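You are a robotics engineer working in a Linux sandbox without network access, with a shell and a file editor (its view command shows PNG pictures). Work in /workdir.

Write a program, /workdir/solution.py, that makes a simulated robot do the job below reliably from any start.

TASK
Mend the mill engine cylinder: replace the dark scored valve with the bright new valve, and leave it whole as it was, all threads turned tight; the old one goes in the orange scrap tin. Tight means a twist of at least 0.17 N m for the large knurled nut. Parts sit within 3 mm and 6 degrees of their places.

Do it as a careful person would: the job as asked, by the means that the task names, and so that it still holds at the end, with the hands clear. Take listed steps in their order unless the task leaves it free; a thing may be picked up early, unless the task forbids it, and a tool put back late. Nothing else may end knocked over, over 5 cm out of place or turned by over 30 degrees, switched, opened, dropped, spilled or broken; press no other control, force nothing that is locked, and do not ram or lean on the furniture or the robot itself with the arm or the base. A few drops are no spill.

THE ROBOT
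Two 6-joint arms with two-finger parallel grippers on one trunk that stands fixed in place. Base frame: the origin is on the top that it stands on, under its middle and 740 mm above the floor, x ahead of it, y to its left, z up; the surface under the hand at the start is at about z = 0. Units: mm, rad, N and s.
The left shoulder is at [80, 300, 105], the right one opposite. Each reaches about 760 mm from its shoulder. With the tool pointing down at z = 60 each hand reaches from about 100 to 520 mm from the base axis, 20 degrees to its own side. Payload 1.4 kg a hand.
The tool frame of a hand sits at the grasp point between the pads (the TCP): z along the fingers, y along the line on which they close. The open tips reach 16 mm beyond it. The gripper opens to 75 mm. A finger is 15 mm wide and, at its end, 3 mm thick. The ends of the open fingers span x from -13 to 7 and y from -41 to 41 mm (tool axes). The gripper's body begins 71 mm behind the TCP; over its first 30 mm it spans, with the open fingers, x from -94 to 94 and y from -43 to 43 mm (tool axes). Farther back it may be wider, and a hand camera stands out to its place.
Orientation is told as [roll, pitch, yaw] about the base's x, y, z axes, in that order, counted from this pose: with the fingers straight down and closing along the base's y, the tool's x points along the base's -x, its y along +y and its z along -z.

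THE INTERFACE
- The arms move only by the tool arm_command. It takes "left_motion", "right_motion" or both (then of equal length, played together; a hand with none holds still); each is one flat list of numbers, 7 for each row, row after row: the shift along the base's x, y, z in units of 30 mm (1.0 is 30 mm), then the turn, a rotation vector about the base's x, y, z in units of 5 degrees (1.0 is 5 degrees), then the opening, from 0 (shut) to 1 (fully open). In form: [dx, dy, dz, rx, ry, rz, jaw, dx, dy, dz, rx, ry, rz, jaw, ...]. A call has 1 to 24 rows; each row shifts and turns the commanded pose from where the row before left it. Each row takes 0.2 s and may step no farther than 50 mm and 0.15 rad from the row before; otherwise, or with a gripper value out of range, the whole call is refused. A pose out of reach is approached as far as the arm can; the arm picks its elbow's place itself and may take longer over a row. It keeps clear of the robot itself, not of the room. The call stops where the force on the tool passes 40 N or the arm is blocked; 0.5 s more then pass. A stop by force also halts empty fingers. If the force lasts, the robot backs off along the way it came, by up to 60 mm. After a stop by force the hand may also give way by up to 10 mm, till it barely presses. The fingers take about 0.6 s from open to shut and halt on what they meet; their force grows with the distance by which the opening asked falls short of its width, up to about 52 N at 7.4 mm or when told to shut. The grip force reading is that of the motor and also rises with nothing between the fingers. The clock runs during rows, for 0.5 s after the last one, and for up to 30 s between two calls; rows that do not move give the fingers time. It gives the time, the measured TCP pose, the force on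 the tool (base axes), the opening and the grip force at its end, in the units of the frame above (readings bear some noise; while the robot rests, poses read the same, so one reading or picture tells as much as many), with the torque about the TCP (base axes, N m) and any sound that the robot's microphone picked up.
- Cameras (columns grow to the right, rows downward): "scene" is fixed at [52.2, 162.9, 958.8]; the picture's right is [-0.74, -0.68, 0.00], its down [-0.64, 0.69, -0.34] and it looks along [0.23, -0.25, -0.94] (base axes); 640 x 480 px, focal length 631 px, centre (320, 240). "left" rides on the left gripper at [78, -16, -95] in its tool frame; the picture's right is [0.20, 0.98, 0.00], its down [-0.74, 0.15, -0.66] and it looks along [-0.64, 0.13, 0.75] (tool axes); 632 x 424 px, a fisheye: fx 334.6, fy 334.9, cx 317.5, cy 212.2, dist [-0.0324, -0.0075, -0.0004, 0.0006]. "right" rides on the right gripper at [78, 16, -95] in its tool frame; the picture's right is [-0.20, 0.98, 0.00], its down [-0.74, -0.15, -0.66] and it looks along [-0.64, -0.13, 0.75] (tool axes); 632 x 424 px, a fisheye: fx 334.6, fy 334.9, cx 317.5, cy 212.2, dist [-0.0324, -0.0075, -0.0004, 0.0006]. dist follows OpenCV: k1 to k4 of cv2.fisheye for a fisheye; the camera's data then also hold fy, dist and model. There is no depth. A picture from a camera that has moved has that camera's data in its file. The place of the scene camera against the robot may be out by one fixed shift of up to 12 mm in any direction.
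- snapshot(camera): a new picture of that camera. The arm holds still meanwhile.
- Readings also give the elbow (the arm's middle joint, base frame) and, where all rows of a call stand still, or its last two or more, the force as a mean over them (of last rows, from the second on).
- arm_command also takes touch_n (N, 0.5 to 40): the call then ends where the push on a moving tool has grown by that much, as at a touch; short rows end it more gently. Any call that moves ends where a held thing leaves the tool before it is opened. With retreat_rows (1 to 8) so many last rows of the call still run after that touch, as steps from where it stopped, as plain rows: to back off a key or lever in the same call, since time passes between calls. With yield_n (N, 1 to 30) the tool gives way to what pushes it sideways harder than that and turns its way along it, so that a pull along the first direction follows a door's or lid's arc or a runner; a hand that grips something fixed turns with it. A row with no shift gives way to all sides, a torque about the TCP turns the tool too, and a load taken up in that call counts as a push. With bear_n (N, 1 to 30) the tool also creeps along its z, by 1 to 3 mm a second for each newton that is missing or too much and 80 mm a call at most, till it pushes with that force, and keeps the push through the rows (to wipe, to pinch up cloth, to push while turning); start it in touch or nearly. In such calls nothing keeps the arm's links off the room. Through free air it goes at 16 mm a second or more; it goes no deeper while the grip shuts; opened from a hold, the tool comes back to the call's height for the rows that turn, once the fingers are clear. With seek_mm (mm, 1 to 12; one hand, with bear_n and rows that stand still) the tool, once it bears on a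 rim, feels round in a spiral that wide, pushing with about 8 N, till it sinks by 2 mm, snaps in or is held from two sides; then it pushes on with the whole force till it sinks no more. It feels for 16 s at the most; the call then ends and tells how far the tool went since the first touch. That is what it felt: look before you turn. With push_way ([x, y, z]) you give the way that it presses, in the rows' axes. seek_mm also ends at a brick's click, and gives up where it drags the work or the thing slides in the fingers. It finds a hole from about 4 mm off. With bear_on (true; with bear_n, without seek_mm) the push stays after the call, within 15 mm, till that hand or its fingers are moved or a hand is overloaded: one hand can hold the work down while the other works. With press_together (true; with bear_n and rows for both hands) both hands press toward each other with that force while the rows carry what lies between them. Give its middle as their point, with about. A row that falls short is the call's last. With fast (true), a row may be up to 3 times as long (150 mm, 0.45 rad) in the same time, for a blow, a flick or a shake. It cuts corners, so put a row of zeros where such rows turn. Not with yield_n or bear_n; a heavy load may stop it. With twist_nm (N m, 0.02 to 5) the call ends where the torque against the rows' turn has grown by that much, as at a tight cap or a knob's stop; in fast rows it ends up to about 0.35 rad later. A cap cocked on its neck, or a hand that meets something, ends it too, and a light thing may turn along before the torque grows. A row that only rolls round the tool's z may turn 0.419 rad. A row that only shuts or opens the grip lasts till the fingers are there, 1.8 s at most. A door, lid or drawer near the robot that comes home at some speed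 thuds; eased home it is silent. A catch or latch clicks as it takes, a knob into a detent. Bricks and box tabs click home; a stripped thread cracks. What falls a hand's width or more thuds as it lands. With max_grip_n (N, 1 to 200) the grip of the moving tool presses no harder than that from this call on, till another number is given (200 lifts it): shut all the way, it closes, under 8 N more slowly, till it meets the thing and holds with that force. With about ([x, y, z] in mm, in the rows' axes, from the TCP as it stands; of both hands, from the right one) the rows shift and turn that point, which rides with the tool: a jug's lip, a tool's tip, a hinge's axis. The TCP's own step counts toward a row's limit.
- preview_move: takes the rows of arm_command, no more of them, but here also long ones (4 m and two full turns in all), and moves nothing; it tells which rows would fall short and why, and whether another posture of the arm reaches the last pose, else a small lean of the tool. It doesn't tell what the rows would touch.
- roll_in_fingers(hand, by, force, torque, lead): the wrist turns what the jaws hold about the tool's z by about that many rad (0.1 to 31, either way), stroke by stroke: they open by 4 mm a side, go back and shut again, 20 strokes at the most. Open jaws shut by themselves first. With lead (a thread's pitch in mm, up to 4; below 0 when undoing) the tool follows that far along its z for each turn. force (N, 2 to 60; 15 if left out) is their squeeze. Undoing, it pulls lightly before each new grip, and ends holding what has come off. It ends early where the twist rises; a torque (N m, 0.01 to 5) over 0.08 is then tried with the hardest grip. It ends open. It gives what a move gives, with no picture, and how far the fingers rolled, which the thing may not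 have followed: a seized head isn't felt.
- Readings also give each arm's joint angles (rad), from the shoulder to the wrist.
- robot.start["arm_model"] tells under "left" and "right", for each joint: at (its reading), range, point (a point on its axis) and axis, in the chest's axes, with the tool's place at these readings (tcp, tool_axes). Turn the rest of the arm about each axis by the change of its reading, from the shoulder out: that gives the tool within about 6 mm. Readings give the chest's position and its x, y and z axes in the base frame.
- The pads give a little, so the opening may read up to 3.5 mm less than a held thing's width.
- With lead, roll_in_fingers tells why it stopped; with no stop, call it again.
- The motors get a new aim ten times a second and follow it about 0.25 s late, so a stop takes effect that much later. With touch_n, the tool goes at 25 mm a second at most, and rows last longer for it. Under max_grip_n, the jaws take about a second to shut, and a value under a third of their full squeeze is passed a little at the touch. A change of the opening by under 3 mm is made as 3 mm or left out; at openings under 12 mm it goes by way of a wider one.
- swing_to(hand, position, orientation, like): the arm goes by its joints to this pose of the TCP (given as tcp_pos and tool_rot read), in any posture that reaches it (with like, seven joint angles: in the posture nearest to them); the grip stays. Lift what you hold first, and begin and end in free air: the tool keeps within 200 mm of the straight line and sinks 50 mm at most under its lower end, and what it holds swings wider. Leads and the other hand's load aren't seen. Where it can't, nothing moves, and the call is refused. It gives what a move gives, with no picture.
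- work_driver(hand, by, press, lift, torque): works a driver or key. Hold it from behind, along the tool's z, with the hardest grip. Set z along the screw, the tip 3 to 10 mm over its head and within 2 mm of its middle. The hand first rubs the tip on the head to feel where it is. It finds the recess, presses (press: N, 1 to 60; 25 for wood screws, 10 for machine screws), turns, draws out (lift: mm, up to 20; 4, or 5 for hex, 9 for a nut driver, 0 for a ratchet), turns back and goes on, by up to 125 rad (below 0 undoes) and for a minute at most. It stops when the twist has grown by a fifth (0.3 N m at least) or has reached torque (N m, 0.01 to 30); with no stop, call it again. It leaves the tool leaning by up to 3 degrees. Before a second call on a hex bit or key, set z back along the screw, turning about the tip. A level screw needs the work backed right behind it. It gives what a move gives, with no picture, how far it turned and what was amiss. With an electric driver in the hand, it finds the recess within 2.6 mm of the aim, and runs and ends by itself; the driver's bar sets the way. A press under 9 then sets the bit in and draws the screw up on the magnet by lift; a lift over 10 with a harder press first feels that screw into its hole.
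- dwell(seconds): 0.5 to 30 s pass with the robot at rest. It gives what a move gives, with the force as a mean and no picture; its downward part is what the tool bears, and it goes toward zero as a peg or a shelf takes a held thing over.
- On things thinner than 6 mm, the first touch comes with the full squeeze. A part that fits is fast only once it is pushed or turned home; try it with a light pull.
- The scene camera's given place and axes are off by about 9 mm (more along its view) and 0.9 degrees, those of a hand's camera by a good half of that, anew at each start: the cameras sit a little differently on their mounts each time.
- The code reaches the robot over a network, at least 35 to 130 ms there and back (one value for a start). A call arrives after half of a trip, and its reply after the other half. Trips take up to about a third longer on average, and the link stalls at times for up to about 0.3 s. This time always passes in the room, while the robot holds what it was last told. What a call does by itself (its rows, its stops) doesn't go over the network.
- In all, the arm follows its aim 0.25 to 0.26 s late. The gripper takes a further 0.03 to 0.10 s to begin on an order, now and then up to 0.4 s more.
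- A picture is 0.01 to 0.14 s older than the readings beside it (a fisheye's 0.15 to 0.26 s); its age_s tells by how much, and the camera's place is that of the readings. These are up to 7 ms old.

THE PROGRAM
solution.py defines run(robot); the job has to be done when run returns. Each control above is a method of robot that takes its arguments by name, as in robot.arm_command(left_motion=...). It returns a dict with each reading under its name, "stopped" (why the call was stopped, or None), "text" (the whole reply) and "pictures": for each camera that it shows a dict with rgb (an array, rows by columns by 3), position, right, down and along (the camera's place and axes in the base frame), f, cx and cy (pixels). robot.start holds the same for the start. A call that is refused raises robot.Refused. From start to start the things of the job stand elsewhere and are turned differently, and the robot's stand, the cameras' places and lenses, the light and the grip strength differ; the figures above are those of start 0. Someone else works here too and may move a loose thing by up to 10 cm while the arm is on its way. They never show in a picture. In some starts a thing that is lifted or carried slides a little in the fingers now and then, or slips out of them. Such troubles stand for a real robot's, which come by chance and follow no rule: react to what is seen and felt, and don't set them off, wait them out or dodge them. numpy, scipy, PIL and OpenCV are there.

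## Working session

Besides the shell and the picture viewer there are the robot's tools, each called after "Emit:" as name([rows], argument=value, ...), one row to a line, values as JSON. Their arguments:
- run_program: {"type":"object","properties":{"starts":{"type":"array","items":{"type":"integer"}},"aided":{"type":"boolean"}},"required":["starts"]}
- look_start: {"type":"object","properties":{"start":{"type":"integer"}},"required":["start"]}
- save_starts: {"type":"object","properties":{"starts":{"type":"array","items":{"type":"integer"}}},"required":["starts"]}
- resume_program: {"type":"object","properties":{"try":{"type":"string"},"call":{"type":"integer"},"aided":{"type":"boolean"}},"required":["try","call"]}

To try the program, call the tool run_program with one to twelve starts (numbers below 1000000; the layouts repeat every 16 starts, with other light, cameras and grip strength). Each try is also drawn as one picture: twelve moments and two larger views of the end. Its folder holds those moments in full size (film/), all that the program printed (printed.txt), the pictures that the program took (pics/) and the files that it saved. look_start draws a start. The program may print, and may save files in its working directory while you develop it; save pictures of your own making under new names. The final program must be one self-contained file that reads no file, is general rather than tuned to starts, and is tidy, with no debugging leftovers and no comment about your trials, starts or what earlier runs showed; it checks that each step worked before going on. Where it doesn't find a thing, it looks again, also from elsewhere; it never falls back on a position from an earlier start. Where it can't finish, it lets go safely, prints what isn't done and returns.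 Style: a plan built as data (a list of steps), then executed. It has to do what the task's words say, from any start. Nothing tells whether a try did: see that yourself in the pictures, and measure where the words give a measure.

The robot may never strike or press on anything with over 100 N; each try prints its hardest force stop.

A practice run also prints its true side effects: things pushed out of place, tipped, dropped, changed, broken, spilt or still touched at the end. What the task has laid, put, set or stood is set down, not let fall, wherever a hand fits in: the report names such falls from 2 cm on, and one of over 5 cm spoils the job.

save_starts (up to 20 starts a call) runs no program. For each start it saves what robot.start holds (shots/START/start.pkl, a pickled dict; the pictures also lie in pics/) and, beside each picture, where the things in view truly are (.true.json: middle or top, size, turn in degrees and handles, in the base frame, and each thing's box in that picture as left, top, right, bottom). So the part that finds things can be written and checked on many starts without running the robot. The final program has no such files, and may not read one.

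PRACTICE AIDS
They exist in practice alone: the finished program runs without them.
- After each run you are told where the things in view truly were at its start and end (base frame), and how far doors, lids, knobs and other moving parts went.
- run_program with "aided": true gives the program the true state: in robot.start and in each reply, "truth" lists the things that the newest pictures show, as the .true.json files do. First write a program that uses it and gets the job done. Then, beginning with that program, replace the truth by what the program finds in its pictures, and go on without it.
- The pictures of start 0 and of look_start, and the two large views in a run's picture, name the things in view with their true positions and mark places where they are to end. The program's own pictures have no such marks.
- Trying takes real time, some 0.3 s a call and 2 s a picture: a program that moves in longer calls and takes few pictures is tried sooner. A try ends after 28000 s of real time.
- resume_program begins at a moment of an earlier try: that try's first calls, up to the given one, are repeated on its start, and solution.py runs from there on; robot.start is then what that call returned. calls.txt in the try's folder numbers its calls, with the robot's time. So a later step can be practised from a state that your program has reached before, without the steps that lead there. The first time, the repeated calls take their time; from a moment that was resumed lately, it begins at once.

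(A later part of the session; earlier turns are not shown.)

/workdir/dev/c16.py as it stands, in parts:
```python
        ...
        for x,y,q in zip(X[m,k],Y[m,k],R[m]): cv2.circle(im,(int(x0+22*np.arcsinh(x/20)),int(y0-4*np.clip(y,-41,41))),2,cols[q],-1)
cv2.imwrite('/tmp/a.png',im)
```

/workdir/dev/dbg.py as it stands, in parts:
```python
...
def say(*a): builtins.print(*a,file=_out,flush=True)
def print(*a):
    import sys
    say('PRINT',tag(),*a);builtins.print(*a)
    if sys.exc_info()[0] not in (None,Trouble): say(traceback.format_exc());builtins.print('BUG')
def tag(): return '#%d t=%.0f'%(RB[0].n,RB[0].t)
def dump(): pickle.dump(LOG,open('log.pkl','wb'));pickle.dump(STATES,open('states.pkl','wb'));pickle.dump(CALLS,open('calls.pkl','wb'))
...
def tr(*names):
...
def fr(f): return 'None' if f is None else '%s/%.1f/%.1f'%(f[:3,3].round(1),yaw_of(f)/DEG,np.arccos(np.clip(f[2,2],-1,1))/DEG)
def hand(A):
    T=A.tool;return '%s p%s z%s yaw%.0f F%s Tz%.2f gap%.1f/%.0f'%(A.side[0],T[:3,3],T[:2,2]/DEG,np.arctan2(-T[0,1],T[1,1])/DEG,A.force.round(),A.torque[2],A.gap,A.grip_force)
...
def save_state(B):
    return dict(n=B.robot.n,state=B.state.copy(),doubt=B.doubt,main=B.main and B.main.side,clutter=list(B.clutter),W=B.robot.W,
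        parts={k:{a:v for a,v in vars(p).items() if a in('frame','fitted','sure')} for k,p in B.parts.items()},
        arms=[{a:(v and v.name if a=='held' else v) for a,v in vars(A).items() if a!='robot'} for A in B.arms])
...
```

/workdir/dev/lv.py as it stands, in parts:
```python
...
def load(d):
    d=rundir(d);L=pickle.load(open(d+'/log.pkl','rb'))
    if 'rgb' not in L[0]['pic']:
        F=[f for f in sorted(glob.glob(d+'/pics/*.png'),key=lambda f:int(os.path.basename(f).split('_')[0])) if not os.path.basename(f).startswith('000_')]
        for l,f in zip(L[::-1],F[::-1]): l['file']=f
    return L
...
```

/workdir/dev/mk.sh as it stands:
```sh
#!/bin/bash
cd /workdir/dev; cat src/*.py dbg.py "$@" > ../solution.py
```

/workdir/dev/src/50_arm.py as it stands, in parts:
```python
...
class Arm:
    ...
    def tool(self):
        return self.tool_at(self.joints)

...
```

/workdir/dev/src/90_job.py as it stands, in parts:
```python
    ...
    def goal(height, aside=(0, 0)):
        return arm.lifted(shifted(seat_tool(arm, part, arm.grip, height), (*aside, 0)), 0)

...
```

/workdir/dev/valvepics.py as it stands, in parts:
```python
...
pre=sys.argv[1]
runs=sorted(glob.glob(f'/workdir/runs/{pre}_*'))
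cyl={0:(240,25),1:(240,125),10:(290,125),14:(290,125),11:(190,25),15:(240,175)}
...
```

Emit:
run_program(starts=[512,513,515,516,517,519,521,522,523,525,526,527], aided=false)

```text
start 512: the program ran to its end; ended at 1031 s after 870 calls; force stops 0; side effects: none; picture: runs/037_start512/film.png
truly, at the start (base frame, mm): bright new valve middle [236.0, -209.0, 21.0], turned 66.0 degrees; blue valve chest middle [240.0, 25.0, 92.0], turned -90.0 degrees; bright chest plate middle [240.0, 25.0, 107.0], turned -90.0 degrees; large knurled nut middle [240.0, 54.0, 118.0], turned -90.0 degrees; large knurled nut middle [240.0, -4.0, 118.0], turned -90.0 degrees; orange scrap tin top [315.0, -175.0, 16.0], turned -90.0 degrees; orange scrap tin middle [315.0, -175.0, 23.0], turned -90.0 degrees; yellow duster middle [279.0, 506.0, 13.0], its own corners [[166.0, 430.0, 1.0], [383.0, 436.0, 1.0], [379.0, 591.0, 1.0], [178.0, 590.0, 1.0]], 40% lying open; valve leaflet middle [565.0, 66.0, 133.0], turned -85.0 degrees; valve repair board middle [295.0, 25.0, 6.0], turned -90.0 degrees; blue mill cylinder middle [240.0, 25.0, 68.0], turned -90.0 degrees
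truly, at the end (base frame, mm): blue valve chest middle [240.0, 26.0, 92.0], turned -90.0 degrees; bright chest plate middle [240.0, 26.0, 107.0], turned -90.0 degrees; large knurled nut middle [240.0, 55.0, 118.0], turned -119.0 degrees; large knurled nut middle [240.0, -3.0, 118.0], turned -119.0 degrees; dark scored valve middle [320.0, -179.0, 25.0], turned -61.0 degrees; orange scrap tin top [315.0, -175.0, 16.0], turned -90.0 degrees; orange scrap tin middle [315.0, -175.0, 23.0], turned -90.0 degrees; yellow duster middle [279.0, 506.0, 13.0], its own corners [[166.0, 430.0, 1.0], [383.0, 436.0, 1.0], [379.0, 591.0, 1.0], [178.0, 590.0, 1.0]], 40% lying open; blue mill cylinder middle [240.0, 26.0, 68.0], turned -90.0 degrees; valve repair board middle [295.0, 25.0, 6.0], turned -90.0 degrees
put_back: the chest slipped out of the fingers
The cylinder is mended.

start 513: the program ran to its end; ended at 1032 s after 970 calls; force stops 0; side effects: none; picture: runs/037_start513/film.png
truly, at the start (base frame, mm): bright new valve middle [191.0, -72.0, 21.0], turned -36.0 degrees; blue valve chest middle [240.0, 125.0, 92.0], turned -90.0 degrees; bright chest plate middle [240.0, 125.0, 107.0], turned -90.0 degrees; large knurled nut middle [240.0, 154.0, 118.0], turned -90.0 degrees; large knurled nut middle [240.0, 96.0, 118.0], turned -90.0 degrees; orange scrap tin top [315.0, -75.0, 16.0], turned -90.0 degrees; valve repair board middle [295.0, 125.0, 6.0], turned -90.0 degrees; valve leaflet middle [556.0, 118.0, 133.0], turned -88.0 degrees; blue mill cylinder middle [240.0, 125.0, 68.0], turned -90.0 degrees; orange scrap tin middle [315.0, -75.0, 23.0], turned -90.0 degrees; yellow duster middle [279.0, 606.0, 13.0], its own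 corners [[166.0, 530.0, 1.0], [383.0, 536.0, 1.0], [379.0, 691.0, 1.0], [178.0, 690.0, 1.0]], 40% lying open
truly, at the end (base frame, mm): blue valve chest middle [240.0, 126.0, 92.0], turned -91.0 degrees; bright chest plate middle [240.0, 126.0, 107.0], turned -90.0 degrees; large knurled nut middle [240.0, 155.0, 118.0], turned -117.0 degrees; large knurled nut middle [240.0, 97.0, 118.0], turned -118.0 degrees; dark scored valve middle [318.0, -77.0, 25.0], turned -56.0 degrees; orange scrap tin top [315.0, -75.0, 16.0], turned -90.0 degrees; blue mill cylinder middle [240.0, 126.0, 68.0], turned -90.0 degrees; valve repair board middle [295.0, 125.0, 6.0], turned -90.0 degrees; orange scrap tin middle [315.0, -75.0, 23.0], turned -90.0 degrees
put_back: the new valve does not sit right
The cylinder is mended.

start 515: the program ran to its end; ended at 1231 s after 1125 calls; force stops 0; side effects: none; picture: runs/037_start515/film.png
truly, at the start (base frame, mm): bright new valve middle [204.0, 56.0, 9.0], turned -177.0 degrees; blue valve chest middle [290.0, 75.0, 92.0], turned -90.0 degrees; bright chest plate middle [290.0, 75.0, 107.0], turned -90.0 degrees; large knurled nut middle [290.0, 104.0, 118.0], turned -90.0 degrees; large knurled nut middle [290.0, 46.0, 118.0], turned -90.0 degrees; orange scrap tin top [365.0, -125.0, 16.0], turned -90.0 degrees; orange scrap tin middle [365.0, -125.0, 23.0], turned -90.0 degrees; valve repair board middle [345.0, 75.0, 6.0], turned -90.0 degrees; blue mill cylinder middle [290.0, 75.0, 68.0], turned -90.0 degrees; yellow duster middle [329.0, 556.0, 13.0], its own corners [[216.0, 480.0, 1.0], [433.0, 486.0, 1.0], [429.0, 641.0, 1.0], [228.0, 640.0, 1.0]], 40% lying open; valve leaflet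 middle [619.0, 103.0, 133.0], turned -89.0 degrees
truly, at the end (base frame, mm): blue valve chest middle [290.0, 76.0, 92.0], turned -91.0 degrees; bright chest plate middle [290.0, 75.0, 107.0], turned -91.0 degrees; large knurled nut middle [290.0, 104.0, 118.0], turned -116.0 degrees; large knurled nut middle [290.0, 46.0, 118.0], turned -116.0 degrees; dark scored valve middle [370.0, -131.0, 25.0], turned -53.0 degrees; orange scrap tin top [365.0, -125.0, 16.0], turned -90.0 degrees; orange scrap tin middle [365.0, -125.0, 23.0], turned -90.0 degrees; blue mill cylinder middle [290.0, 75.0, 68.0], turned -90.0 degrees; yellow duster middle [329.0, 556.0, 13.0], its own corners [[216.0, 480.0, 1.0], [433.0, 486.0, 1.0], [429.0, 641.0, 1.0], [228.0, 640.0, 1.0]], 40% lying open; valve repair board middle [345.0, 75.0, 6.0], turned -90.0 degrees
put_back: the chest is not where it should be
put_back: the left hand has no free way
put_back: the left hand is held up
The cylinder is mended.

start 516: the program ran to its end; ended at 884 s after 756 calls; force stops 0; side effects: none; picture: runs/037_start516/film.png
truly, at the start (base frame, mm): bright new valve middle [187.0, -82.0, 9.0], turned -33.0 degrees; blue valve chest middle [290.0, 75.0, 92.0], turned -90.0 degrees; bright chest plate middle [290.0, 75.0, 107.0], turned -90.0 degrees; large knurled nut middle [290.0, 104.0, 118.0], turned -90.0 degrees; large knurled nut middle [290.0, 46.0, 118.0], turned -90.0 degrees; orange scrap tin top [361.0, -89.0, 16.0], turned -62.0 degrees; orange scrap tin middle [361.0, -89.0, 23.0], turned -62.0 degrees; valve repair board middle [345.0, 75.0, 6.0], turned -90.0 degrees; blue mill cylinder middle [290.0, 75.0, 68.0], turned -90.0 degrees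; valve leaflet middle [621.0, 149.0, 133.0], turned -91.0 degrees; yellow duster middle [329.0, 556.0, 13.0], its own corners [[216.0, 480.0, 1.0], [433.0, 486.0, 1.0], [429.0, 641.0, 1.0], [228.0, 640.0, 1.0]], 40% lying open
truly, at the end (base frame, mm): blue valve chest middle [290.0, 76.0, 92.0], turned -90.0 degrees; bright chest plate middle [291.0, 75.0, 107.0], turned -90.0 degrees; large knurled nut middle [290.0, 104.0, 118.0], turned -116.0 degrees; large knurled nut middle [290.0, 46.0, 118.0], turned -120.0 degrees; dark scored valve middle [360.0, -91.0, 25.0], turned -52.0 degrees; orange scrap tin top [361.0, -89.0, 16.0], turned -62.0 degrees; blue mill cylinder middle [290.0, 75.0, 68.0], turned -90.0 degrees; orange scrap tin middle [361.0, -89.0, 23.0], turned -62.0 degrees; yellow duster middle [329.0, 556.0, 13.0], its own corners [[216.0, 480.0, 1.0], [433.0, 486.0, 1.0], [429.0, 641.0, 1.0], [228.0, 640.0, 1.0]], 40% lying open; valve repair board middle [345.0, 75.0, 6.0], turned -90.0 degrees
The cylinder is mended.

start 517: the program ran to its end; ended at 1042 s after 833 calls; force stops 0; side effects: none; picture: runs/037_start517/film.png
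truly, at the start (base frame, mm): bright new valve middle [197.0, -118.0, 11.0], turned 110.0 degrees; blue valve chest middle [290.0, 75.0, 92.0], turned -90.0 degrees; bright chest plate middle [290.0, 75.0, 107.0], turned -90.0 degrees; large knurled nut middle [290.0, 104.0, 118.0], turned -90.0 degrees; large knurled nut middle [290.0, 46.0, 118.0], turned -90.0 degrees; orange scrap tin top [365.0, -125.0, 16.0], turned -90.0 degrees; orange scrap tin middle [365.0, -125.0, 23.0], turned -90.0 degrees; valve repair board middle [345.0, 75.0, 6.0], turned -90.0 degrees; blue mill cylinder middle [290.0, 75.0, 68.0], turned -90.0 degrees; yellow duster middle [329.0, 556.0, 13.0], its own corners [[216.0, 480.0, 1.0], [433.0, 486.0, 1.0], [429.0, 641.0, 1.0], [228.0, 640.0, 1.0]], 40% lying open; valve leaflet middle [613.0, 42.0, 133.0], turned -94.0 degrees
truly, at the end (base frame, mm): blue valve chest middle [290.0, 76.0, 92.0], turned -90.0 degrees; bright chest plate middle [290.0, 75.0, 107.0], turned -90.0 degrees; dark scored valve middle [367.0, -127.0, 25.0], turned -53.0 degrees; orange scrap tin top [365.0, -125.0, 16.0], turned -90.0 degrees; blue mill cylinder middle [290.0, 75.0, 68.0], turned -90.0 degrees; orange scrap tin middle [365.0, -125.0, 23.0], turned -90.0 degrees; valve repair board middle [345.0, 75.0, 6.0], turned -90.0 degrees
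The cylinder is mended.

start 519: the program ran to its end; ended at 1019 s after 888 calls; force stops 0; side effects: none; picture: runs/037_start519/film.png
truly, at the start (base frame, mm): bright new valve middle [181.0, -44.0, 9.0], turned 11.0 degrees; blue valve chest middle [290.0, 75.0, 92.0], turned -90.0 degrees; bright chest plate middle [290.0, 75.0, 107.0], turned -90.0 degrees; large knurled nut middle [290.0, 104.0, 118.0], turned -90.0 degrees; large knurled nut middle [290.0, 46.0, 118.0], turned -90.0 degrees; orange scrap tin top [365.0, -125.0, 16.0], turned -90.0 degrees; orange scrap tin middle [365.0, -125.0, 23.0], turned -90.0 degrees; valve repair board middle [345.0, 75.0, 6.0], turned -90.0 degrees; blue mill cylinder middle [290.0, 75.0, 68.0], turned -90.0 degrees; yellow duster middle [329.0, 556.0, 13.0], its own corners [[216.0, 480.0, 1.0], [433.0, 486.0, 1.0], [429.0, 641.0, 1.0], [228.0, 640.0, 1.0]], 40% lying open; valve leaflet middle [615.0, 51.0, 133.0], turned -86.0 degrees
truly, at the end (base frame, mm): blue valve chest middle [290.0, 76.0, 92.0], turned -91.0 degrees; bright chest plate middle [290.0, 76.0, 107.0], turned -91.0 degrees; dark scored valve middle [366.0, -128.0, 25.0], turned -54.0 degrees; orange scrap tin top [365.0, -125.0, 16.0], turned -90.0 degrees; blue mill cylinder middle [290.0, 75.0, 68.0], turned -90.0 degrees; orange scrap tin middle [365.0, -125.0, 23.0], turned -90.0 degrees; valve repair board middle [345.0, 75.0, 6.0], turned -90.0 degrees; yellow duster middle [329.0, 556.0, 13.0], its own corners [[216.0, 480.0, 1.0], [433.0, 486.0, 1.0], [429.0, 641.0, 1.0], [228.0, 640.0, 1.0]], 40% lying open
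put_back: the new valve slipped out of the fingers
The cylinder is mended.

start 521: the program ran to its end; ended at 889 s after 751 calls; force stops 0; side effects: none; picture: runs/037_start521/film.png
truly, at the start (base frame, mm): bright new valve middle [208.0, -19.0, 15.0], turned -138.0 degrees; blue valve chest middle [290.0, 75.0, 92.0], turned -90.0 degrees; bright chest plate middle [290.0, 75.0, 107.0], turned -90.0 degrees; large knurled nut middle [290.0, 104.0, 118.0], turned -90.0 degrees; large knurled nut middle [290.0, 46.0, 118.0], turned -90.0 degrees; orange scrap tin top [357.0, -78.0, 16.0], turned 170.0 degrees; orange scrap tin middle [357.0, -78.0, 23.0], turned 170.0 degrees; valve repair board middle [345.0, 75.0, 6.0], turned -90.0 degrees; blue mill cylinder middle [290.0, 75.0, 68.0], turned -90.0 degrees; yellow duster middle [329.0, 556.0, 13.0], its own corners [[216.0, 480.0, 1.0], [433.0, 486.0, 1.0], [429.0, 641.0, 1.0], [228.0, 640.0, 1.0]], 40% lying open; valve leaflet middle [617.0, 80.0, 133.0], turned -91.0 degrees
truly, at the end (base frame, mm): blue valve chest middle [290.0, 76.0, 92.0], turned -90.0 degrees; bright chest plate middle [290.0, 76.0, 107.0], turned -90.0 degrees; large knurled nut middle [290.0, 105.0, 118.0], turned -117.0 degrees; large knurled nut middle [290.0, 47.0, 118.0], turned -123.0 degrees; dark scored valve middle [362.0, -85.0, 25.0], turned -52.0 degrees; orange scrap tin top [357.0, -78.0, 16.0], turned 170.0 degrees; blue mill cylinder middle [290.0, 76.0, 68.0], turned -90.0 degrees; orange scrap tin middle [357.0, -78.0, 23.0], turned 170.0 degrees; yellow duster middle [329.0, 556.0, 13.0], its own corners [[216.0, 480.0, 1.0], [433.0, 486.0, 1.0], [429.0, 641.0, 1.0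], [228.0, 640.0, 1.0]], 40% lying open; valve repair board middle [345.0, 75.0, 6.0], turned -90.0 degrees
take_off: the chest slipped out of the fingers
The cylinder is mended.

start 522: the program ran to its end; ended at 871 s after 767 calls; force stops 0; side effects: none; picture: runs/037_start522/film.png
truly, at the start (base frame, mm): bright new valve middle [243.0, 16.0, 21.0], turned 50.0 degrees; blue valve chest middle [290.0, 125.0, 92.0], turned -90.0 degrees; bright chest plate middle [290.0, 125.0, 107.0], turned -90.0 degrees; large knurled nut middle [290.0, 154.0, 118.0], turned -90.0 degrees; large knurled nut middle [290.0, 96.0, 118.0], turned -90.0 degrees; orange scrap tin top [365.0, -75.0, 16.0], turned -90.0 degrees; valve repair board middle [345.0, 125.0, 6.0], turned -90.0 degrees; blue mill cylinder middle [290.0, 125.0, 68.0], turned -90.0 degrees; valve leaflet middle [611.0, 170.0, 133.0], turned -95.0 degrees; orange scrap tin middle [365.0, -75.0, 23.0], turned -90.0 degrees; yellow duster middle [329.0, 606.0, 13.0], its own corners [[216.0, 530.0, 1.0], [433.0, 536.0, 1.0], [429.0, 691.0, 1.0], [228.0, 690.0, 1.0]], 40% lying open
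truly, at the end (base frame, mm): blue valve chest middle [290.0, 126.0, 92.0], turned -90.0 degrees; bright chest plate middle [290.0, 126.0, 107.0], turned -90.0 degrees; large knurled nut middle [290.0, 154.0, 118.0], turned -111.0 degrees; large knurled nut middle [290.0, 96.0, 118.0], turned -115.0 degrees; dark scored valve middle [365.0, -77.0, 25.0], turned -50.0 degrees; orange scrap tin top [365.0, -75.0, 16.0], turned -90.0 degrees; blue mill cylinder middle [290.0, 125.0, 68.0], turned -90.0 degrees; valve repair board middle [345.0, 125.0, 6.0], turned -90.0 degrees; orange scrap tin middle [365.0, -75.0, 23.0], turned -90.0 degrees
The cylinder is mended.

start 523: the program ran to its end; ended at 1005 s after 828 calls; force stops 0; side effects: none; picture: runs/037_start523/film.png
truly, at the start (base frame, mm): bright new valve middle [130.0, -130.0, 21.0], turned -99.0 degrees; blue valve chest middle [190.0, 25.0, 92.0], turned -90.0 degrees; bright chest plate middle [190.0, 25.0, 107.0], turned -90.0 degrees; large knurled nut middle [190.0, 54.0, 118.0], turned -90.0 degrees; large knurled nut middle [190.0, -4.0, 118.0], turned -90.0 degrees; orange scrap tin top [265.0, -175.0, 16.0], turned -90.0 degrees; orange scrap tin middle [265.0, -175.0, 23.0], turned -90.0 degrees; valve leaflet middle [512.0, 64.0, 133.0], turned -87.0 degrees; yellow duster middle [229.0, 506.0, 13.0], its own corners [[116.0, 430.0, 1.0], [333.0, 436.0, 1.0], [329.0, 591.0, 1.0], [128.0, 590.0, 1.0]], 40% lying open; valve repair board middle [245.0, 25.0, 6.0], turned -90.0 degrees; blue mill cylinder middle [190.0, 25.0, 68.0], turned -90.0 degrees
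truly, at the end (base frame, mm): bright chest plate middle [190.0, 26.0, 107.0], turned -90.0 degrees; large knurled nut middle [190.0, 55.0, 118.0], turned -115.0 degrees; dark scored valve middle [271.0, -179.0, 25.0], turned -65.0 degrees; orange scrap tin top [265.0, -175.0, 16.0], turned -90.0 degrees; orange scrap tin middle [265.0, -175.0, 23.0], turned -90.0 degrees; yellow duster middle [229.0, 506.0, 13.0], its own corners [[116.0, 430.0, 1.0], [333.0, 436.0, 1.0], [329.0, 591.0, 1.0], [128.0, 590.0, 1.0]], 40% lying open; blue mill cylinder middle [190.0, 26.0, 68.0], turned -90.0 degrees; valve leaflet middle [512.0, 64.0, 133.0], turned -87.0 degrees
put_back: the left hand has no free way
put_back: the left hand has no free way
put_back: the left hand has no free way
put_back: the left hand has no free way
put_back: the chest is not where it should be
The cylinder is mended.

start 525: the program ran to its end; ended at 943 s after 788 calls; force stops 0; side effects: none; picture: runs/037_start525/film.png
truly, at the start (base frame, mm): bright new valve middle [293.0, -31.0, 21.0], turned 78.0 degrees; blue valve chest middle [290.0, 75.0, 92.0], turned -90.0 degrees; bright chest plate middle [290.0, 75.0, 107.0], turned -90.0 degrees; large knurled nut middle [290.0, 104.0, 118.0], turned -90.0 degrees; large knurled nut middle [290.0, 46.0, 118.0], turned -90.0 degrees; orange scrap tin top [365.0, -125.0, 16.0], turned -90.0 degrees; orange scrap tin middle [365.0, -125.0, 23.0], turned -90.0 degrees; valve repair board middle [345.0, 75.0, 6.0], turned -90.0 degrees; blue mill cylinder middle [290.0, 75.0, 68.0], turned -90.0 degrees; yellow duster middle [329.0, 556.0, 13.0], its own corners [[216.0, 480.0, 1.0], [433.0, 486.0, 1.0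], [429.0, 641.0, 1.0], [228.0, 640.0, 1.0]], 40% lying open; valve leaflet middle [621.0, 96.0, 133.0], turned -91.0 degrees
truly, at the end (base frame, mm): blue valve chest middle [290.0, 76.0, 92.0], turned -90.0 degrees; bright chest plate middle [291.0, 75.0, 107.0], turned -90.0 degrees; large knurled nut middle [290.0, 104.0, 118.0], turned -111.0 degrees; large knurled nut middle [290.0, 46.0, 118.0], turned -88.0 degrees; dark scored valve middle [367.0, -131.0, 25.0], turned -55.0 degrees; orange scrap tin top [365.0, -125.0, 16.0], turned -90.0 degrees; blue mill cylinder middle [290.0, 75.0, 68.0], turned -90.0 degrees; orange scrap tin middle [365.0, -125.0, 23.0], turned -90.0 degrees; valve repair board middle [345.0, 75.0, 6.0], turned -90.0 degrees; yellow duster middle [329.0, 556.0, 13.0], its own corners [[216.0, 480.0, 1.0], [433.0, 486.0, 1.0], [429.0, 641.0, 1.0], [228.0, 640.0, 1.0]], 40% lying open
put_back: the new valve does not sit right
The cylinder is mended.

start 526: the program ran to its end; ended at 378 s after 299 calls; force stops 0; side effects: none; picture: runs/037_start526/film.png
truly, at the start (base frame, mm): bright new valve middle [228.0, -97.0, 21.0], turned 62.0 degrees; blue valve chest middle [290.0, 125.0, 92.0], turned -90.0 degrees; bright chest plate middle [290.0, 125.0, 107.0], turned -90.0 degrees; large knurled nut middle [290.0, 154.0, 118.0], turned -90.0 degrees; large knurled nut middle [290.0, 96.0, 118.0], turned -90.0 degrees; orange scrap tin top [356.0, -26.0, 16.0], turned -3.0 degrees; valve repair board middle [345.0, 125.0, 6.0], turned -90.0 degrees; blue mill cylinder middle [290.0, 125.0, 68.0], turned -90.0 degrees; valve leaflet middle [610.0, 139.0, 133.0], turned -88.0 degrees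; orange scrap tin middle [356.0, -26.0, 23.0], turned -3.0 degrees; yellow duster middle [329.0, 606.0, 13.0], its own corners [[216.0, 530.0, 1.0], [433.0, 536.0, 1.0], [429.0, 691.0, 1.0], [228.0, 690.0, 1.0]], 40% lying open
truly, at the end (base frame, mm): bright new valve middle [228.0, -97.0, 21.0], turned 62.0 degrees; blue valve chest middle [160.0, 125.0, 10.0], turned -95.0 degrees; bright chest plate middle [400.0, 254.0, 17.0], turned -34.0 degrees; large knurled nut middle [249.0, 244.0, 19.0], turned -128.0 degrees; large knurled nut middle [308.0, 244.0, 19.0], turned -150.0 degrees; dark scored valve middle [272.0, 305.0, 21.0], turned -35.0 degrees; orange scrap tin top [356.0, -26.0, 16.0], turned -3.0 degrees; blue mill cylinder middle [290.0, 125.0, 68.0], turned -90.0 degrees; valve repair board middle [345.0, 125.0, 6.0], turned -90.0 degrees
scrap: something lies where the old valve was to go
scrap: neither hand reaches the tin
scrap: neither hand reaches the tin
scrap: neither hand reaches the tin
scrap: neither hand reaches the tin
scrap: neither hand reaches the tin
scrap: neither hand reaches the tin
scrap: neither hand reaches the tin
Not done: lay the old valve in the tin; seat the new valve; put the chest back; put the plate back; screw the rear nut on tight; screw the front nut on tight; see that the old valve is in the tin

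start 527: the program ran to its end; ended at 936 s after 810 calls; force stops 0; side effects: none; picture: runs/037_start527/film.png
truly, at the start (base frame, mm): bright new valve middle [129.0, 16.0, 9.0], turned -61.0 degrees; blue valve chest middle [240.0, 175.0, 92.0], turned -90.0 degrees; bright chest plate middle [240.0, 175.0, 107.0], turned -90.0 degrees; large knurled nut middle [240.0, 204.0, 118.0], turned -90.0 degrees; large knurled nut middle [240.0, 146.0, 118.0], turned -90.0 degrees; orange scrap tin top [315.0, -25.0, 16.0], turned -90.0 degrees; valve leaflet middle [554.0, 300.0, 133.0], turned -88.0 degrees; valve repair board middle [295.0, 175.0, 6.0], turned -90.0 degrees; blue mill cylinder middle [240.0, 175.0, 68.0], turned -90.0 degrees; orange scrap tin middle [315.0, -25.0, 23.0], turned -90.0 degrees; yellow duster middle [279.0, 656.0, 13.0], its own corners [[166.0, 580.0, 1.0], [383.0, 586.0, 1.0], [379.0, 741.0, 1.0], [178.0, 740.0, 1.0]], 40% lying open
truly, at the end (base frame, mm): blue valve chest middle [240.0, 176.0, 92.0], turned -90.0 degrees; bright chest plate middle [240.0, 175.0, 107.0], turned -90.0 degrees; large knurled nut middle [240.0, 204.0, 118.0], turned -82.0 degrees; large knurled nut middle [240.0, 146.0, 118.0], turned -74.0 degrees; dark scored valve middle [318.0, -27.0, 25.0], turned -50.0 degrees; orange scrap tin top [315.0, -25.0, 16.0], turned -90.0 degrees; blue mill cylinder middle [240.0, 175.0, 68.0], turned -90.0 degrees; valve repair board middle [295.0, 175.0, 6.0], turned -90.0 degrees; valve leaflet middle [554.0, 300.0, 133.0], turned -88.0 degrees
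take_off: the front nut slipped out of the fingers
put_back: the new valve slipped out of the fingers
The cylinder is mended.
```

```bash
cd /workdir; cat > dev/sheet.py <<'E'
"""sheet.py RUN a b [cols] : contact sheet of the pictures a..b of a run -> /tmp/a.png"""
import glob,os,cv2,numpy as np,sys
d=glob.glob('/workdir/runs/'+sys.argv[1]+'*')[0];a,b=int(sys.argv[2]),int(sys.argv[3]);C=int(sys.argv[4]) if len(sys.argv)>4 else 4
fs=sorted(glob.glob(d+'/pics/*.png'),key=lambda f:int(os.path.basename(f).split('_')[0]))
sel=[f for f in fs if a<=int(os.path.basename(f).split('_')[0])<=b]
print(len(sel),[os.path.basename(f)[:-4] for f in sel])
N=C*C+C;step=max(1,len(sel)/N);sel=[sel[int(i*step)] for i in range(min(N,len(sel)))];W=1500//C
T=[]
for f in sel:
    t=cv2.resize(cv2.imread(f),(W,W*2//3),interpolation=cv2.INTER_AREA);cv2.putText(t,os.path.basename(f)[:-4],(4,14),0,0.5,(0,255,255),2);T.append(t)
while len(T)%C:T.append(T[0]*0)
cv2.imwrite('/tmp/a.png',np.vstack([np.hstack(T[i:i+C]) for i in range(0,len(T),C)]))
E
python dev/sheet.py 037_start526 275 400 3; tail -32 runs/037_start526/calls.txt | tr '\n' ';'; cat dev/src/60_things.py | sed -n 1,131p
```

```text
12 ['275_left', '292_left', '294_left', '300_left', '304_left', '306_left', '309_left', '311_left', '313_left', '322_left', '324_left', '332_left']
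268 329.4 s arm_command;269 329.5 s snapshot;270 331.4 s arm_command;271 336.1 s arm_command;272 336.1 s snapshot;273 337.9 s arm_command;274 337.9 s snapshot;275 339.6 s arm_command;276 339.6 s snapshot;277 340.4 s arm_command;278 341.2 s arm_command;279 342.0 s arm_command;280 342.9 s arm_command;281 344.1 s arm_command;282 344.9 s arm_command;283 346.0 s arm_command;284 346.1 s snapshot;285 351.3 s arm_command;286 351.4 s snapshot;287 353.9 s arm_command;288 355.2 s arm_command;289 357.0 s arm_command;290 358.9 s arm_command;291 365.1 s arm_command;292 366.4 s arm_command;293 366.5 s snapshot;294 368.4 s arm_command;295 369.7 s arm_command;296 371.1 s arm_command;297 372.4 s arm_command;298 374.2 s arm_command;299 378.2 s arm_command;

# ---------------------------------------------------------------- the things of the job
# Places are told in the cylinder's frame: its origin is on the table under the valve, x points to the piston rod.

BOARD_TOP, PORT_FACE, STUD_TOP, STUD_X = 12.0, 82.0, 123.0, 29.0
BOARD = ((-270, -70, 0), (270, 180, BOARD_TOP))
BASE_PLATE = ((-77.8, -51.8, BOARD_TOP), (77.8, 51.8, 26.3))
SEAT_RIM = ((-15, -14, PORT_FACE), (15, 14, 86.6))
TIN_INSIDE = (48, 33)
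TIN_FLOOR_AND_WALLS = [((-55, -40, -11), (55, 40, -7)), ((-55, -40, -11), (-49, 40, 11)),
                       ((49, -40, -11), (55, 40, 11)), ((-55, -40, -11), (55, -34, 11)), ((-55, 34, -11), (55, 40, 11))]


def is_mat(view):
    return (view.red < -0.07) & (view.yellow > 0.01)


def is_wood(view):
    return (np.abs(view.red - 0.15) < 0.09) & (np.abs(view.yellow - 0.25) < 0.11)


def is_blue(view):
    return view.red + view.yellow < -0.33


def is_brass(view):
    return (view.yellow > 0.37) & (view.red < 0.22 + 0.25 * view.yellow)


def is_bronze(view):
    return (view.yellow > 0.12) & (np.abs(view.red - 0.25) < 0.15) & (view.grey < 4.75)


def is_steel(view):
    return (np.hypot(view.red - 0.025, view.yellow - 0.04) < 0.125) & ~is_mat(view)


def is_orange(view):
    return (view.red > 0.42) & (view.yellow > 0.22)


def cylinder_shape():
    shape = Shape().box(*BASE_PLATE).join(Shape(6).box(*BOARD)).oblong(39, 25, PORT_FACE)
    shape.solid(list(itertools.product((-39, 39), (-25, 25), (26, PORT_FACE))))
    shape.solid(list(itertools.product(*zip(*SEAT_RIM))))
    shape.rod((46.8, 0, 55.6), 8.7, 9.5, 0, ends=(1,)).rod((56.3, 0, 55.6), 3, 20, 0, ends=())
    for side in (-1, 1):
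        shape.rod((46.8 * side, 0, 55.6), 25.7, -6.1 * side, 0)
        shape.rod((STUD_X * side, 0, PORT_FACE), 2.7, STUD_TOP - PORT_FACE, ends=())
    return shape


def slab_shape(half_height, chamfer=0.0, window=None):
    shape, corners = Shape(), []
    for side in (-1, 1):
        for inset, z in ((chamfer, half_height), (0, half_height - chamfer)):
            corners += itertools.product((inset - 39, 39 - inset), (inset - 25, 25 - inset), (z * side,))
        shape.oblong(39, 25, (half_height - chamfer) * side)
        for x in (-STUD_X, STUD_X):
            shape.join(Shape(2).circle(np.array((x, 0, half_height * side)), 3.6))
        if window:
            shape.oblong(*window, half_height * side)
    return shape.solid(corners)


def nut_shape():
    shape = Shape(2).rod((0, 0, -4.8), 12.28, 11.3).rod((0, 0, -6.5), 8.6, 1.7, ends=(0,))
    return shape.circle(np.array((0, 0, 6.5)), 3.2).circle(np.array((0, 0, -6.5)), 3.2)


def valve_shape():
    shape, half = Shape(2), [(11.8, -8.3), (11.8, 3.2), (8, 3.2), (8, 8.3), (2.6, 8.3), (2.6, 3.2)]
    profile = half + [(-x, z) for x, z in half[::-1]]
    for y in (-10.7, 10.7):
        shape.outline([(x, y, z) for x, z in profile])
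    for x, z in profile:
        shape.line((x, -10.7, z), (x, 10.7, z))
    for across, top in (((-11.8, 11.8), 3.2), ((2.6, 8), 8.3), ((-8, -2.6), 8.3)):
        shape.solid(list(itertools.product(across, (-10.7, 10.7), (-8.3, top))))
    return shape


def tin_shape():
    shape = Shape(4).solid(list(itertools.product((-55, 55), (-40, 40), (-11, 11))))
    for side in (-1, 1):
        shape.line((-44, 40 * side, 11), (44, 40 * side, 11)).line((55 * side, -29, 11), (55 * side, 29, 11))
        shape.line((-44, 40 * side, -11), (44, 40 * side, -11)).line((55 * side, -29, -11), (55 * side, 29, -11))
    return shape


class Part:
    """A loose thing. Its frame sits at its middle; seat is that frame when the part is in its place.

    It looks the same after each of turns equal turns about its z. ups are the axes that may point up as it lies.
    grip_depth is how far beyond the TCP its middle is held, and mouth the height at which it meets its guide.
    crisp is the share of its edges that pictures can be relied on to show.
    """

    def __init__(self, name, shape, half, colour, ups, seat=None, grip_depth=12.5, mouth=None, turns=2, crisp=0.52):
        self.name, self.shape, self.half, self.colour, self.crisp = name, shape, np.array(half, float), colour, crisp
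        self.ups, self.turns, self.grip_depth, self.mouth = np.array(ups, float), turns, grip_depth, mouth
        self.seat = self.frame = None if seat is None else pose(seat)
        self.fitted = self.sure = seat is not None
        self.radius = length(self.half[:2]) if turns == 2 else half[0]
        self.boxes, self.missed = [(-self.half, self.half)], []

    def copies(self, frame):
        return [frame @ flat(0, 0, 0, 2 * np.pi * k / self.turns) for k in range(self.turns)]

    def extent(self, direction):
        """How far the part reaches from its middle along a direction in its own frame."""
        if self.turns == 2:
            return float(np.abs(direction) @ self.half)
        return float(length(direction[:2]) * self.radius + abs(direction[2]) * self.half[2])


def make_parts():
    x, y, z = np.eye(3)
    parts = [Part(f"{end} nut", nut_shape(), (12.3, 12.3, 6.5), is_brass, (z, -z, x), (stud, 0, 118.5), 12.0, 129.5,
                  turns=12, crisp=0.65) for end, stud in (("rear", -STUD_X), ("front", STUD_X))]
    parts += [Part("plate", slab_shape(5, 0.5), (39, 25, 5), is_steel, (z,), (0, 0, 107), 14.5, 128.0),
              Part("chest", slab_shape(10, window=(17.8, 16.2)), (39, 25, 10), is_blue, (z, y, x), (0, 0, 92), 9.5,
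                   133.0, crisp=0.72),
              Part("tin", tin_shape(), (55, 40, 11), is_orange, (z,))]
    parts += [Part(name, valve_shape(), (12, 11, 8.5), colour, (z, -z, x, y), (0, 0, 90.5), 14.5, 95.0)
              for name, colour in (("old valve", is_bronze), ("new valve", is_brass))]
    parts = {part.name: part for part in parts}
    parts["new valve"].frame, parts["new valve"].fitted, parts["new valve"].sure = None, False, False
    parts["tin"].boxes = TIN_FLOOR_AND_WALLS
    return parts
```

View /tmp/a.png

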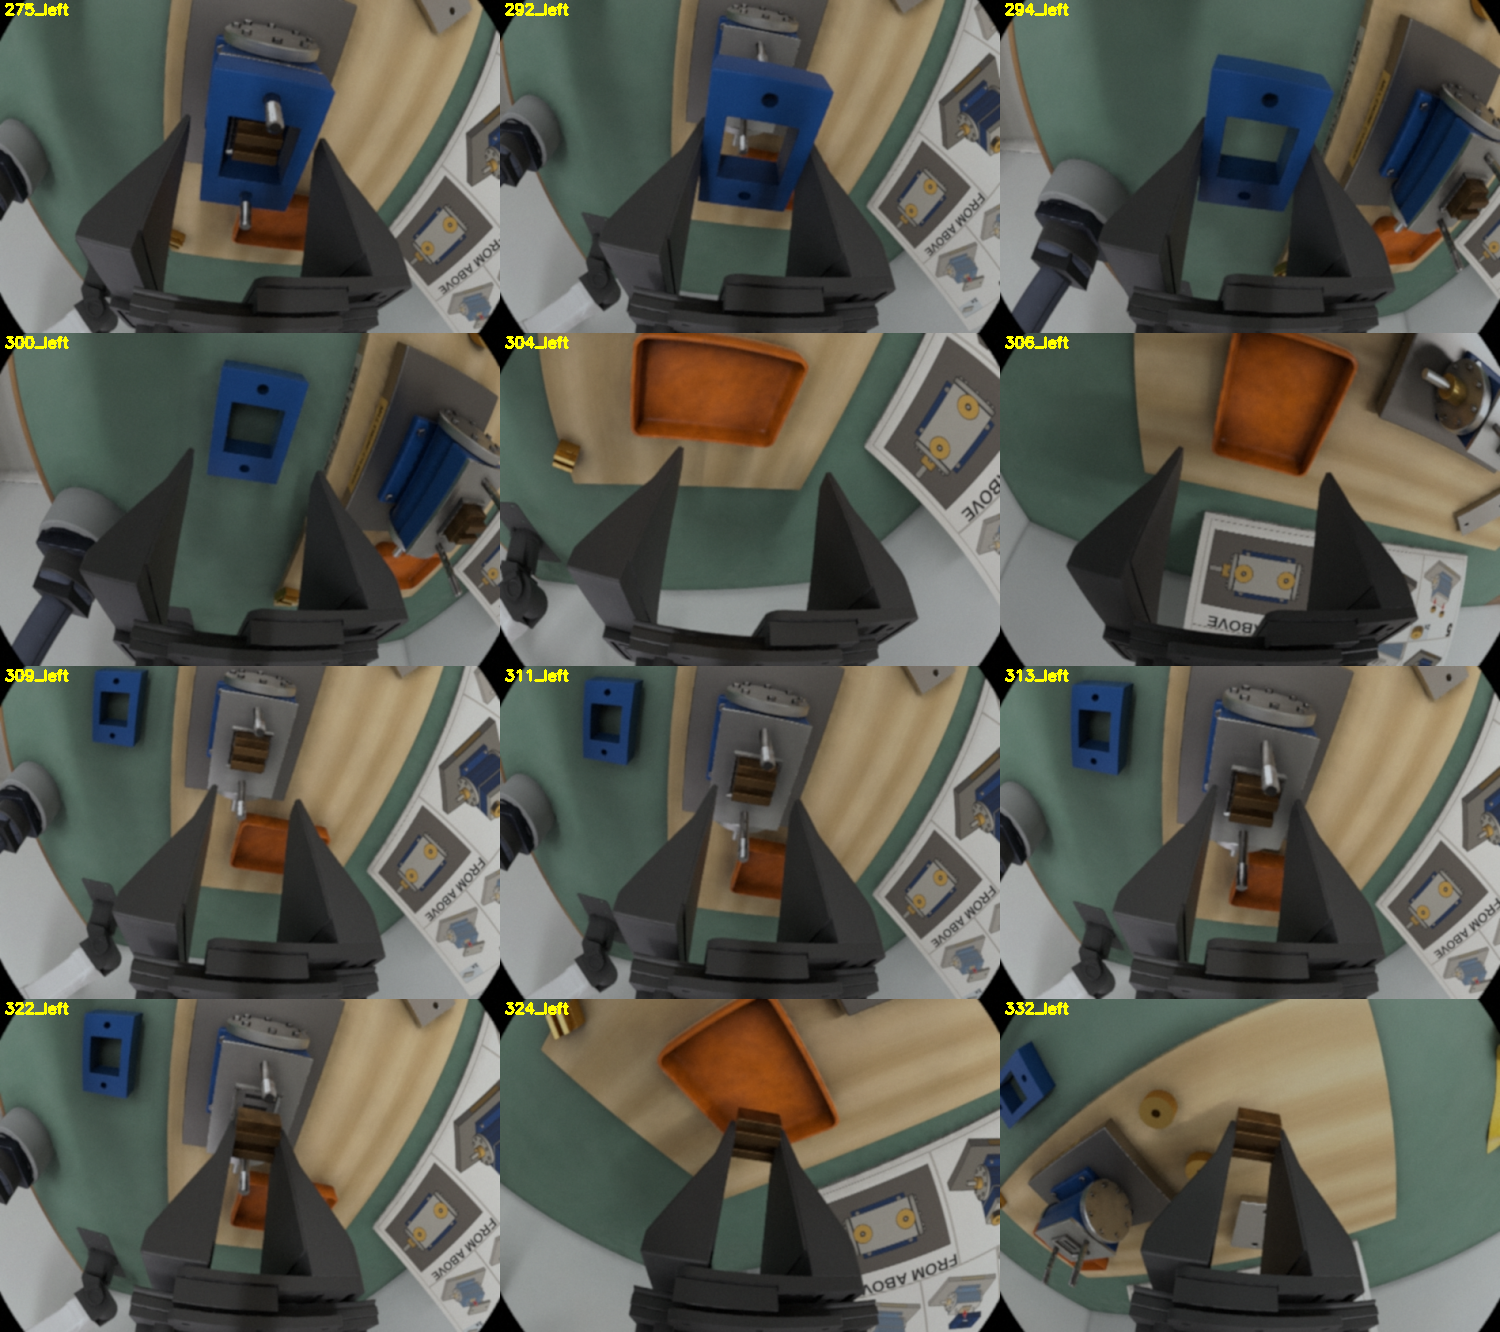

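```bash
cd /workdir/dev; mkdir -p old/src_037; cp src/*.py old/src_037/; cat > /tmp/extra.py <<'E'

_travel=travel
def travel(B,A,goal):
    try: return _travel(B,A,goal)
    except Trouble as e:
        if 'free way' in str(e):
            say('NOWAY',tag(),'from',hand(A),'to',fr(goal),[f.name for f in traceback.extract_stack(limit=9)])
            pickle.dump((save_state(B),goal),open('noway%d.pkl'%RB[0].n,'wb'))
        raise
_td=touch_down
def touch_down(A,goal,most):
    say('      td start',tag(),'%.1f'%(A.tool[2,3]-goal[2,3]),'goal',goal[:3,3],'F',A.force,'sag',(A.sag*1e3).round(),'lead',((A.aim-A.joints-A.sag)*1e3).round(),tr(A.held.name))
    return _td(A,goal,most)
E
./mk.sh /tmp/extra.py
```

```text
(no output)
```

Emit:
run_program(starts=[526,523,515,513,525], aided=true)

```text
start 526: the program ran to its end; ended at 392 s after 312 calls; force stops 0; side effects: none; picture: runs/038_start526/film.png
truly, at the start (base frame, mm): bright new valve middle [228.0, -97.0, 21.0], turned 62.0 degrees; blue valve chest middle [290.0, 125.0, 92.0], turned -90.0 degrees; bright chest plate middle [290.0, 125.0, 107.0], turned -90.0 degrees; large knurled nut middle [290.0, 154.0, 118.0], turned -90.0 degrees; large knurled nut middle [290.0, 96.0, 118.0], turned -90.0 degrees; orange scrap tin top [356.0, -26.0, 16.0], turned -3.0 degrees; valve repair board middle [345.0, 125.0, 6.0], turned -90.0 degrees; blue mill cylinder middle [290.0, 125.0, 68.0], turned -90.0 degrees; valve leaflet middle [610.0, 139.0, 133.0], turned -88.0 degrees; orange scrap tin middle [356.0, -26.0, 23.0], turned -3.0 degrees; yellow duster middle [329.0, 606.0, 13.0], its own corners [[216.0, 530.0, 1.0], [433.0, 536.0, 1.0], [429.0, 691.0, 1.0], [228.0, 690.0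, 1.0]], 40% lying open
truly, at the end (base frame, mm): bright new valve middle [228.0, -97.0, 21.0], turned 62.0 degrees; blue valve chest middle [160.0, 125.0, 10.0], turned -95.0 degrees; bright chest plate middle [401.0, 253.0, 17.0], turned -34.0 degrees; large knurled nut middle [249.0, 244.0, 19.0], turned -128.0 degrees; large knurled nut middle [311.0, 246.0, 19.0], turned 28.0 degrees; dark scored valve middle [269.0, 305.0, 21.0], turned -35.0 degrees; orange scrap tin top [356.0, -26.0, 16.0], turned -3.0 degrees; blue mill cylinder middle [290.0, 125.0, 68.0], turned -90.0 degrees; valve repair board middle [345.0, 125.0, 6.0], turned -90.0 degrees
scrap: something lies where the old valve was to go
scrap: neither hand reaches the tin
scrap: neither hand reaches the tin
scrap: neither hand reaches the tin
scrap: neither hand reaches the tin
scrap: neither hand reaches the tin
scrap: neither hand reaches the tin
scrap: neither hand reaches the tin
Not done: lay the old valve in the tin; seat the new valve; put the chest back; put the plate back; screw the rear nut on tight; screw the front nut on tight; see that the old valve is in the tin

start 523: the program ran to its end; ended at 978 s after 791 calls; force stops 0; side effects: none; picture: runs/038_start523/film.png
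truly, at the start (base frame, mm): bright new valve middle [130.0, -130.0, 21.0], turned -99.0 degrees; blue valve chest middle [190.0, 25.0, 92.0], turned -90.0 degrees; bright chest plate middle [190.0, 25.0, 107.0], turned -90.0 degrees; large knurled nut middle [190.0, 54.0, 118.0], turned -90.0 degrees; large knurled nut middle [190.0, -4.0, 118.0], turned -90.0 degrees; orange scrap tin top [265.0, -175.0, 16.0], turned -90.0 degrees; orange scrap tin middle [265.0, -175.0, 23.0], turned -90.0 degrees; valve leaflet middle [512.0, 64.0, 133.0], turned -87.0 degrees; yellow duster middle [229.0, 506.0, 13.0], its own corners [[116.0, 430.0, 1.0], [333.0, 436.0, 1.0], [329.0, 591.0, 1.0], [128.0, 590.0, 1.0]], 40% lying open; valve repair board middle [245.0, 25.0, 6.0], turned -90.0 degrees; blue mill cylinder middle [190.0, 25.0, 68.0], turned -90.0 degrees
truly, at the end (base frame, mm): bright chest plate middle [191.0, 25.0, 107.0], turned -90.0 degrees; large knurled nut middle [190.0, 54.0, 118.0], turned -116.0 degrees; dark scored valve middle [269.0, -181.0, 25.0], turned -65.0 degrees; orange scrap tin top [265.0, -175.0, 16.0], turned -90.0 degrees; orange scrap tin middle [265.0, -175.0, 23.0], turned -90.0 degrees; yellow duster middle [229.0, 506.0, 13.0], its own corners [[116.0, 430.0, 1.0], [333.0, 436.0, 1.0], [329.0, 591.0, 1.0], [128.0, 590.0, 1.0]], 40% lying open; blue mill cylinder middle [190.0, 25.0, 68.0], turned -90.0 degrees; valve leaflet middle [512.0, 64.0, 133.0], turned -87.0 degrees
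put_back: the left hand has no free way
put_back: the left hand has no free way
put_back: the chest is not where it should be
screw_on: the front nut slipped out of the fingers
The cylinder is mended.

start 515: the program ran to its end; ended at 946 s after 804 calls; force stops 0; side effects: none; picture: runs/038_start515/film.png
truly, at the start (base frame, mm): bright new valve middle [204.0, 56.0, 9.0], turned -177.0 degrees; blue valve chest middle [290.0, 75.0, 92.0], turned -90.0 degrees; bright chest plate middle [290.0, 75.0, 107.0], turned -90.0 degrees; large knurled nut middle [290.0, 104.0, 118.0], turned -90.0 degrees; large knurled nut middle [290.0, 46.0, 118.0], turned -90.0 degrees; orange scrap tin top [365.0, -125.0, 16.0], turned -90.0 degrees; orange scrap tin middle [365.0, -125.0, 23.0], turned -90.0 degrees; valve repair board middle [345.0, 75.0, 6.0], turned -90.0 degrees; blue mill cylinder middle [290.0, 75.0, 68.0], turned -90.0 degrees; yellow duster middle [329.0, 556.0, 13.0], its own corners [[216.0, 480.0, 1.0], [433.0, 486.0, 1.0], [429.0, 641.0, 1.0], [228.0, 640.0, 1.0]], 40% lying open; valve leaflet middle [619.0, 103.0, 133.0], turned -89.0 degrees
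truly, at the end (base frame, mm): blue valve chest middle [290.0, 75.0, 92.0], turned -90.0 degrees; bright chest plate middle [291.0, 75.0, 107.0], turned -90.0 degrees; large knurled nut middle [290.0, 104.0, 118.0], turned -109.0 degrees; large knurled nut middle [290.0, 46.0, 118.0], turned -117.0 degrees; dark scored valve middle [368.0, -128.0, 25.0], turned -53.0 degrees; orange scrap tin top [365.0, -125.0, 16.0], turned -90.0 degrees; orange scrap tin middle [365.0, -125.0, 23.0], turned -90.0 degrees; blue mill cylinder middle [290.0, 75.0, 68.0], turned -90.0 degrees; valve repair board middle [345.0, 75.0, 6.0], turned -90.0 degrees
The cylinder is mended.

start 513: the program ran to its end; ended at 880 s after 782 calls; force stops 0; side effects: none; picture: runs/038_start513/film.png
truly, at the start (base frame, mm): bright new valve middle [191.0, -72.0, 21.0], turned -36.0 degrees; blue valve chest middle [240.0, 125.0, 92.0], turned -90.0 degrees; bright chest plate middle [240.0, 125.0, 107.0], turned -90.0 degrees; large knurled nut middle [240.0, 154.0, 118.0], turned -90.0 degrees; large knurled nut middle [240.0, 96.0, 118.0], turned -90.0 degrees; orange scrap tin top [315.0, -75.0, 16.0], turned -90.0 degrees; valve repair board middle [295.0, 125.0, 6.0], turned -90.0 degrees; valve leaflet middle [556.0, 118.0, 133.0], turned -88.0 degrees; blue mill cylinder middle [240.0, 125.0, 68.0], turned -90.0 degrees; orange scrap tin middle [315.0, -75.0, 23.0], turned -90.0 degrees; yellow duster middle [279.0, 606.0, 13.0], its own corners [[166.0, 530.0, 1.0], [383.0, 536.0, 1.0], [379.0, 691.0, 1.0], [178.0, 690.0, 1.0]], 40% lying open
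truly, at the end (base frame, mm): blue valve chest middle [240.0, 126.0, 92.0], turned -90.0 degrees; bright chest plate middle [240.0, 126.0, 107.0], turned -90.0 degrees; large knurled nut middle [240.0, 154.0, 118.0], turned -114.0 degrees; large knurled nut middle [240.0, 96.0, 118.0], turned -125.0 degrees; dark scored valve middle [317.0, -76.0, 25.0], turned -56.0 degrees; orange scrap tin top [315.0, -75.0, 16.0], turned -90.0 degrees; blue mill cylinder middle [240.0, 125.0, 68.0], turned -90.0 degrees; valve repair board middle [295.0, 125.0, 6.0], turned -90.0 degrees; orange scrap tin middle [315.0, -75.0, 23.0], turned -90.0 degrees
The cylinder is mended.

start 525: the program ran to its end; ended at 860 s after 690 calls; force stops 0; side effects: none; picture: runs/038_start525/film.png
truly, at the start (base frame, mm): bright new valve middle [293.0, -31.0, 21.0], turned 78.0 degrees; blue valve chest middle [290.0, 75.0, 92.0], turned -90.0 degrees; bright chest plate middle [290.0, 75.0, 107.0], turned -90.0 degrees; large knurled nut middle [290.0, 104.0, 118.0], turned -90.0 degrees; large knurled nut middle [290.0, 46.0, 118.0], turned -90.0 degrees; orange scrap tin top [365.0, -125.0, 16.0], turned -90.0 degrees; orange scrap tin middle [365.0, -125.0, 23.0], turned -90.0 degrees; valve repair board middle [345.0, 75.0, 6.0], turned -90.0 degrees; blue mill cylinder middle [290.0, 75.0, 68.0], turned -90.0 degrees; yellow duster middle [329.0, 556.0, 13.0], its own corners [[216.0, 480.0, 1.0], [433.0, 486.0, 1.0], [429.0, 641.0, 1.0], [228.0, 640.0, 1.0]], 40% lying open; valve leaflet middle [621.0, 96.0, 133.0], turned -91.0 degrees
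truly, at the end (base frame, mm): blue valve chest middle [290.0, 76.0, 92.0], turned -91.0 degrees; bright chest plate middle [290.0, 76.0, 107.0], turned -91.0 degrees; large knurled nut middle [290.0, 104.0, 118.0], turned -121.0 degrees; large knurled nut middle [290.0, 46.0, 118.0], turned -84.0 degrees; dark scored valve middle [366.0, -127.0, 25.0], turned -55.0 degrees; orange scrap tin top [365.0, -125.0, 16.0], turned -90.0 degrees; blue mill cylinder middle [290.0, 75.0, 68.0], turned -90.0 degrees; orange scrap tin middle [365.0, -125.0, 23.0], turned -90.0 degrees; valve repair board middle [345.0, 75.0, 6.0], turned -90.0 degrees; yellow duster middle [329.0, 556.0, 13.0], its own corners [[216.0, 480.0, 1.0], [433.0, 486.0, 1.0], [429.0, 641.0, 1.0], [228.0, 640.0, 1.0]], 40% lying open
The cylinder is mended.
```

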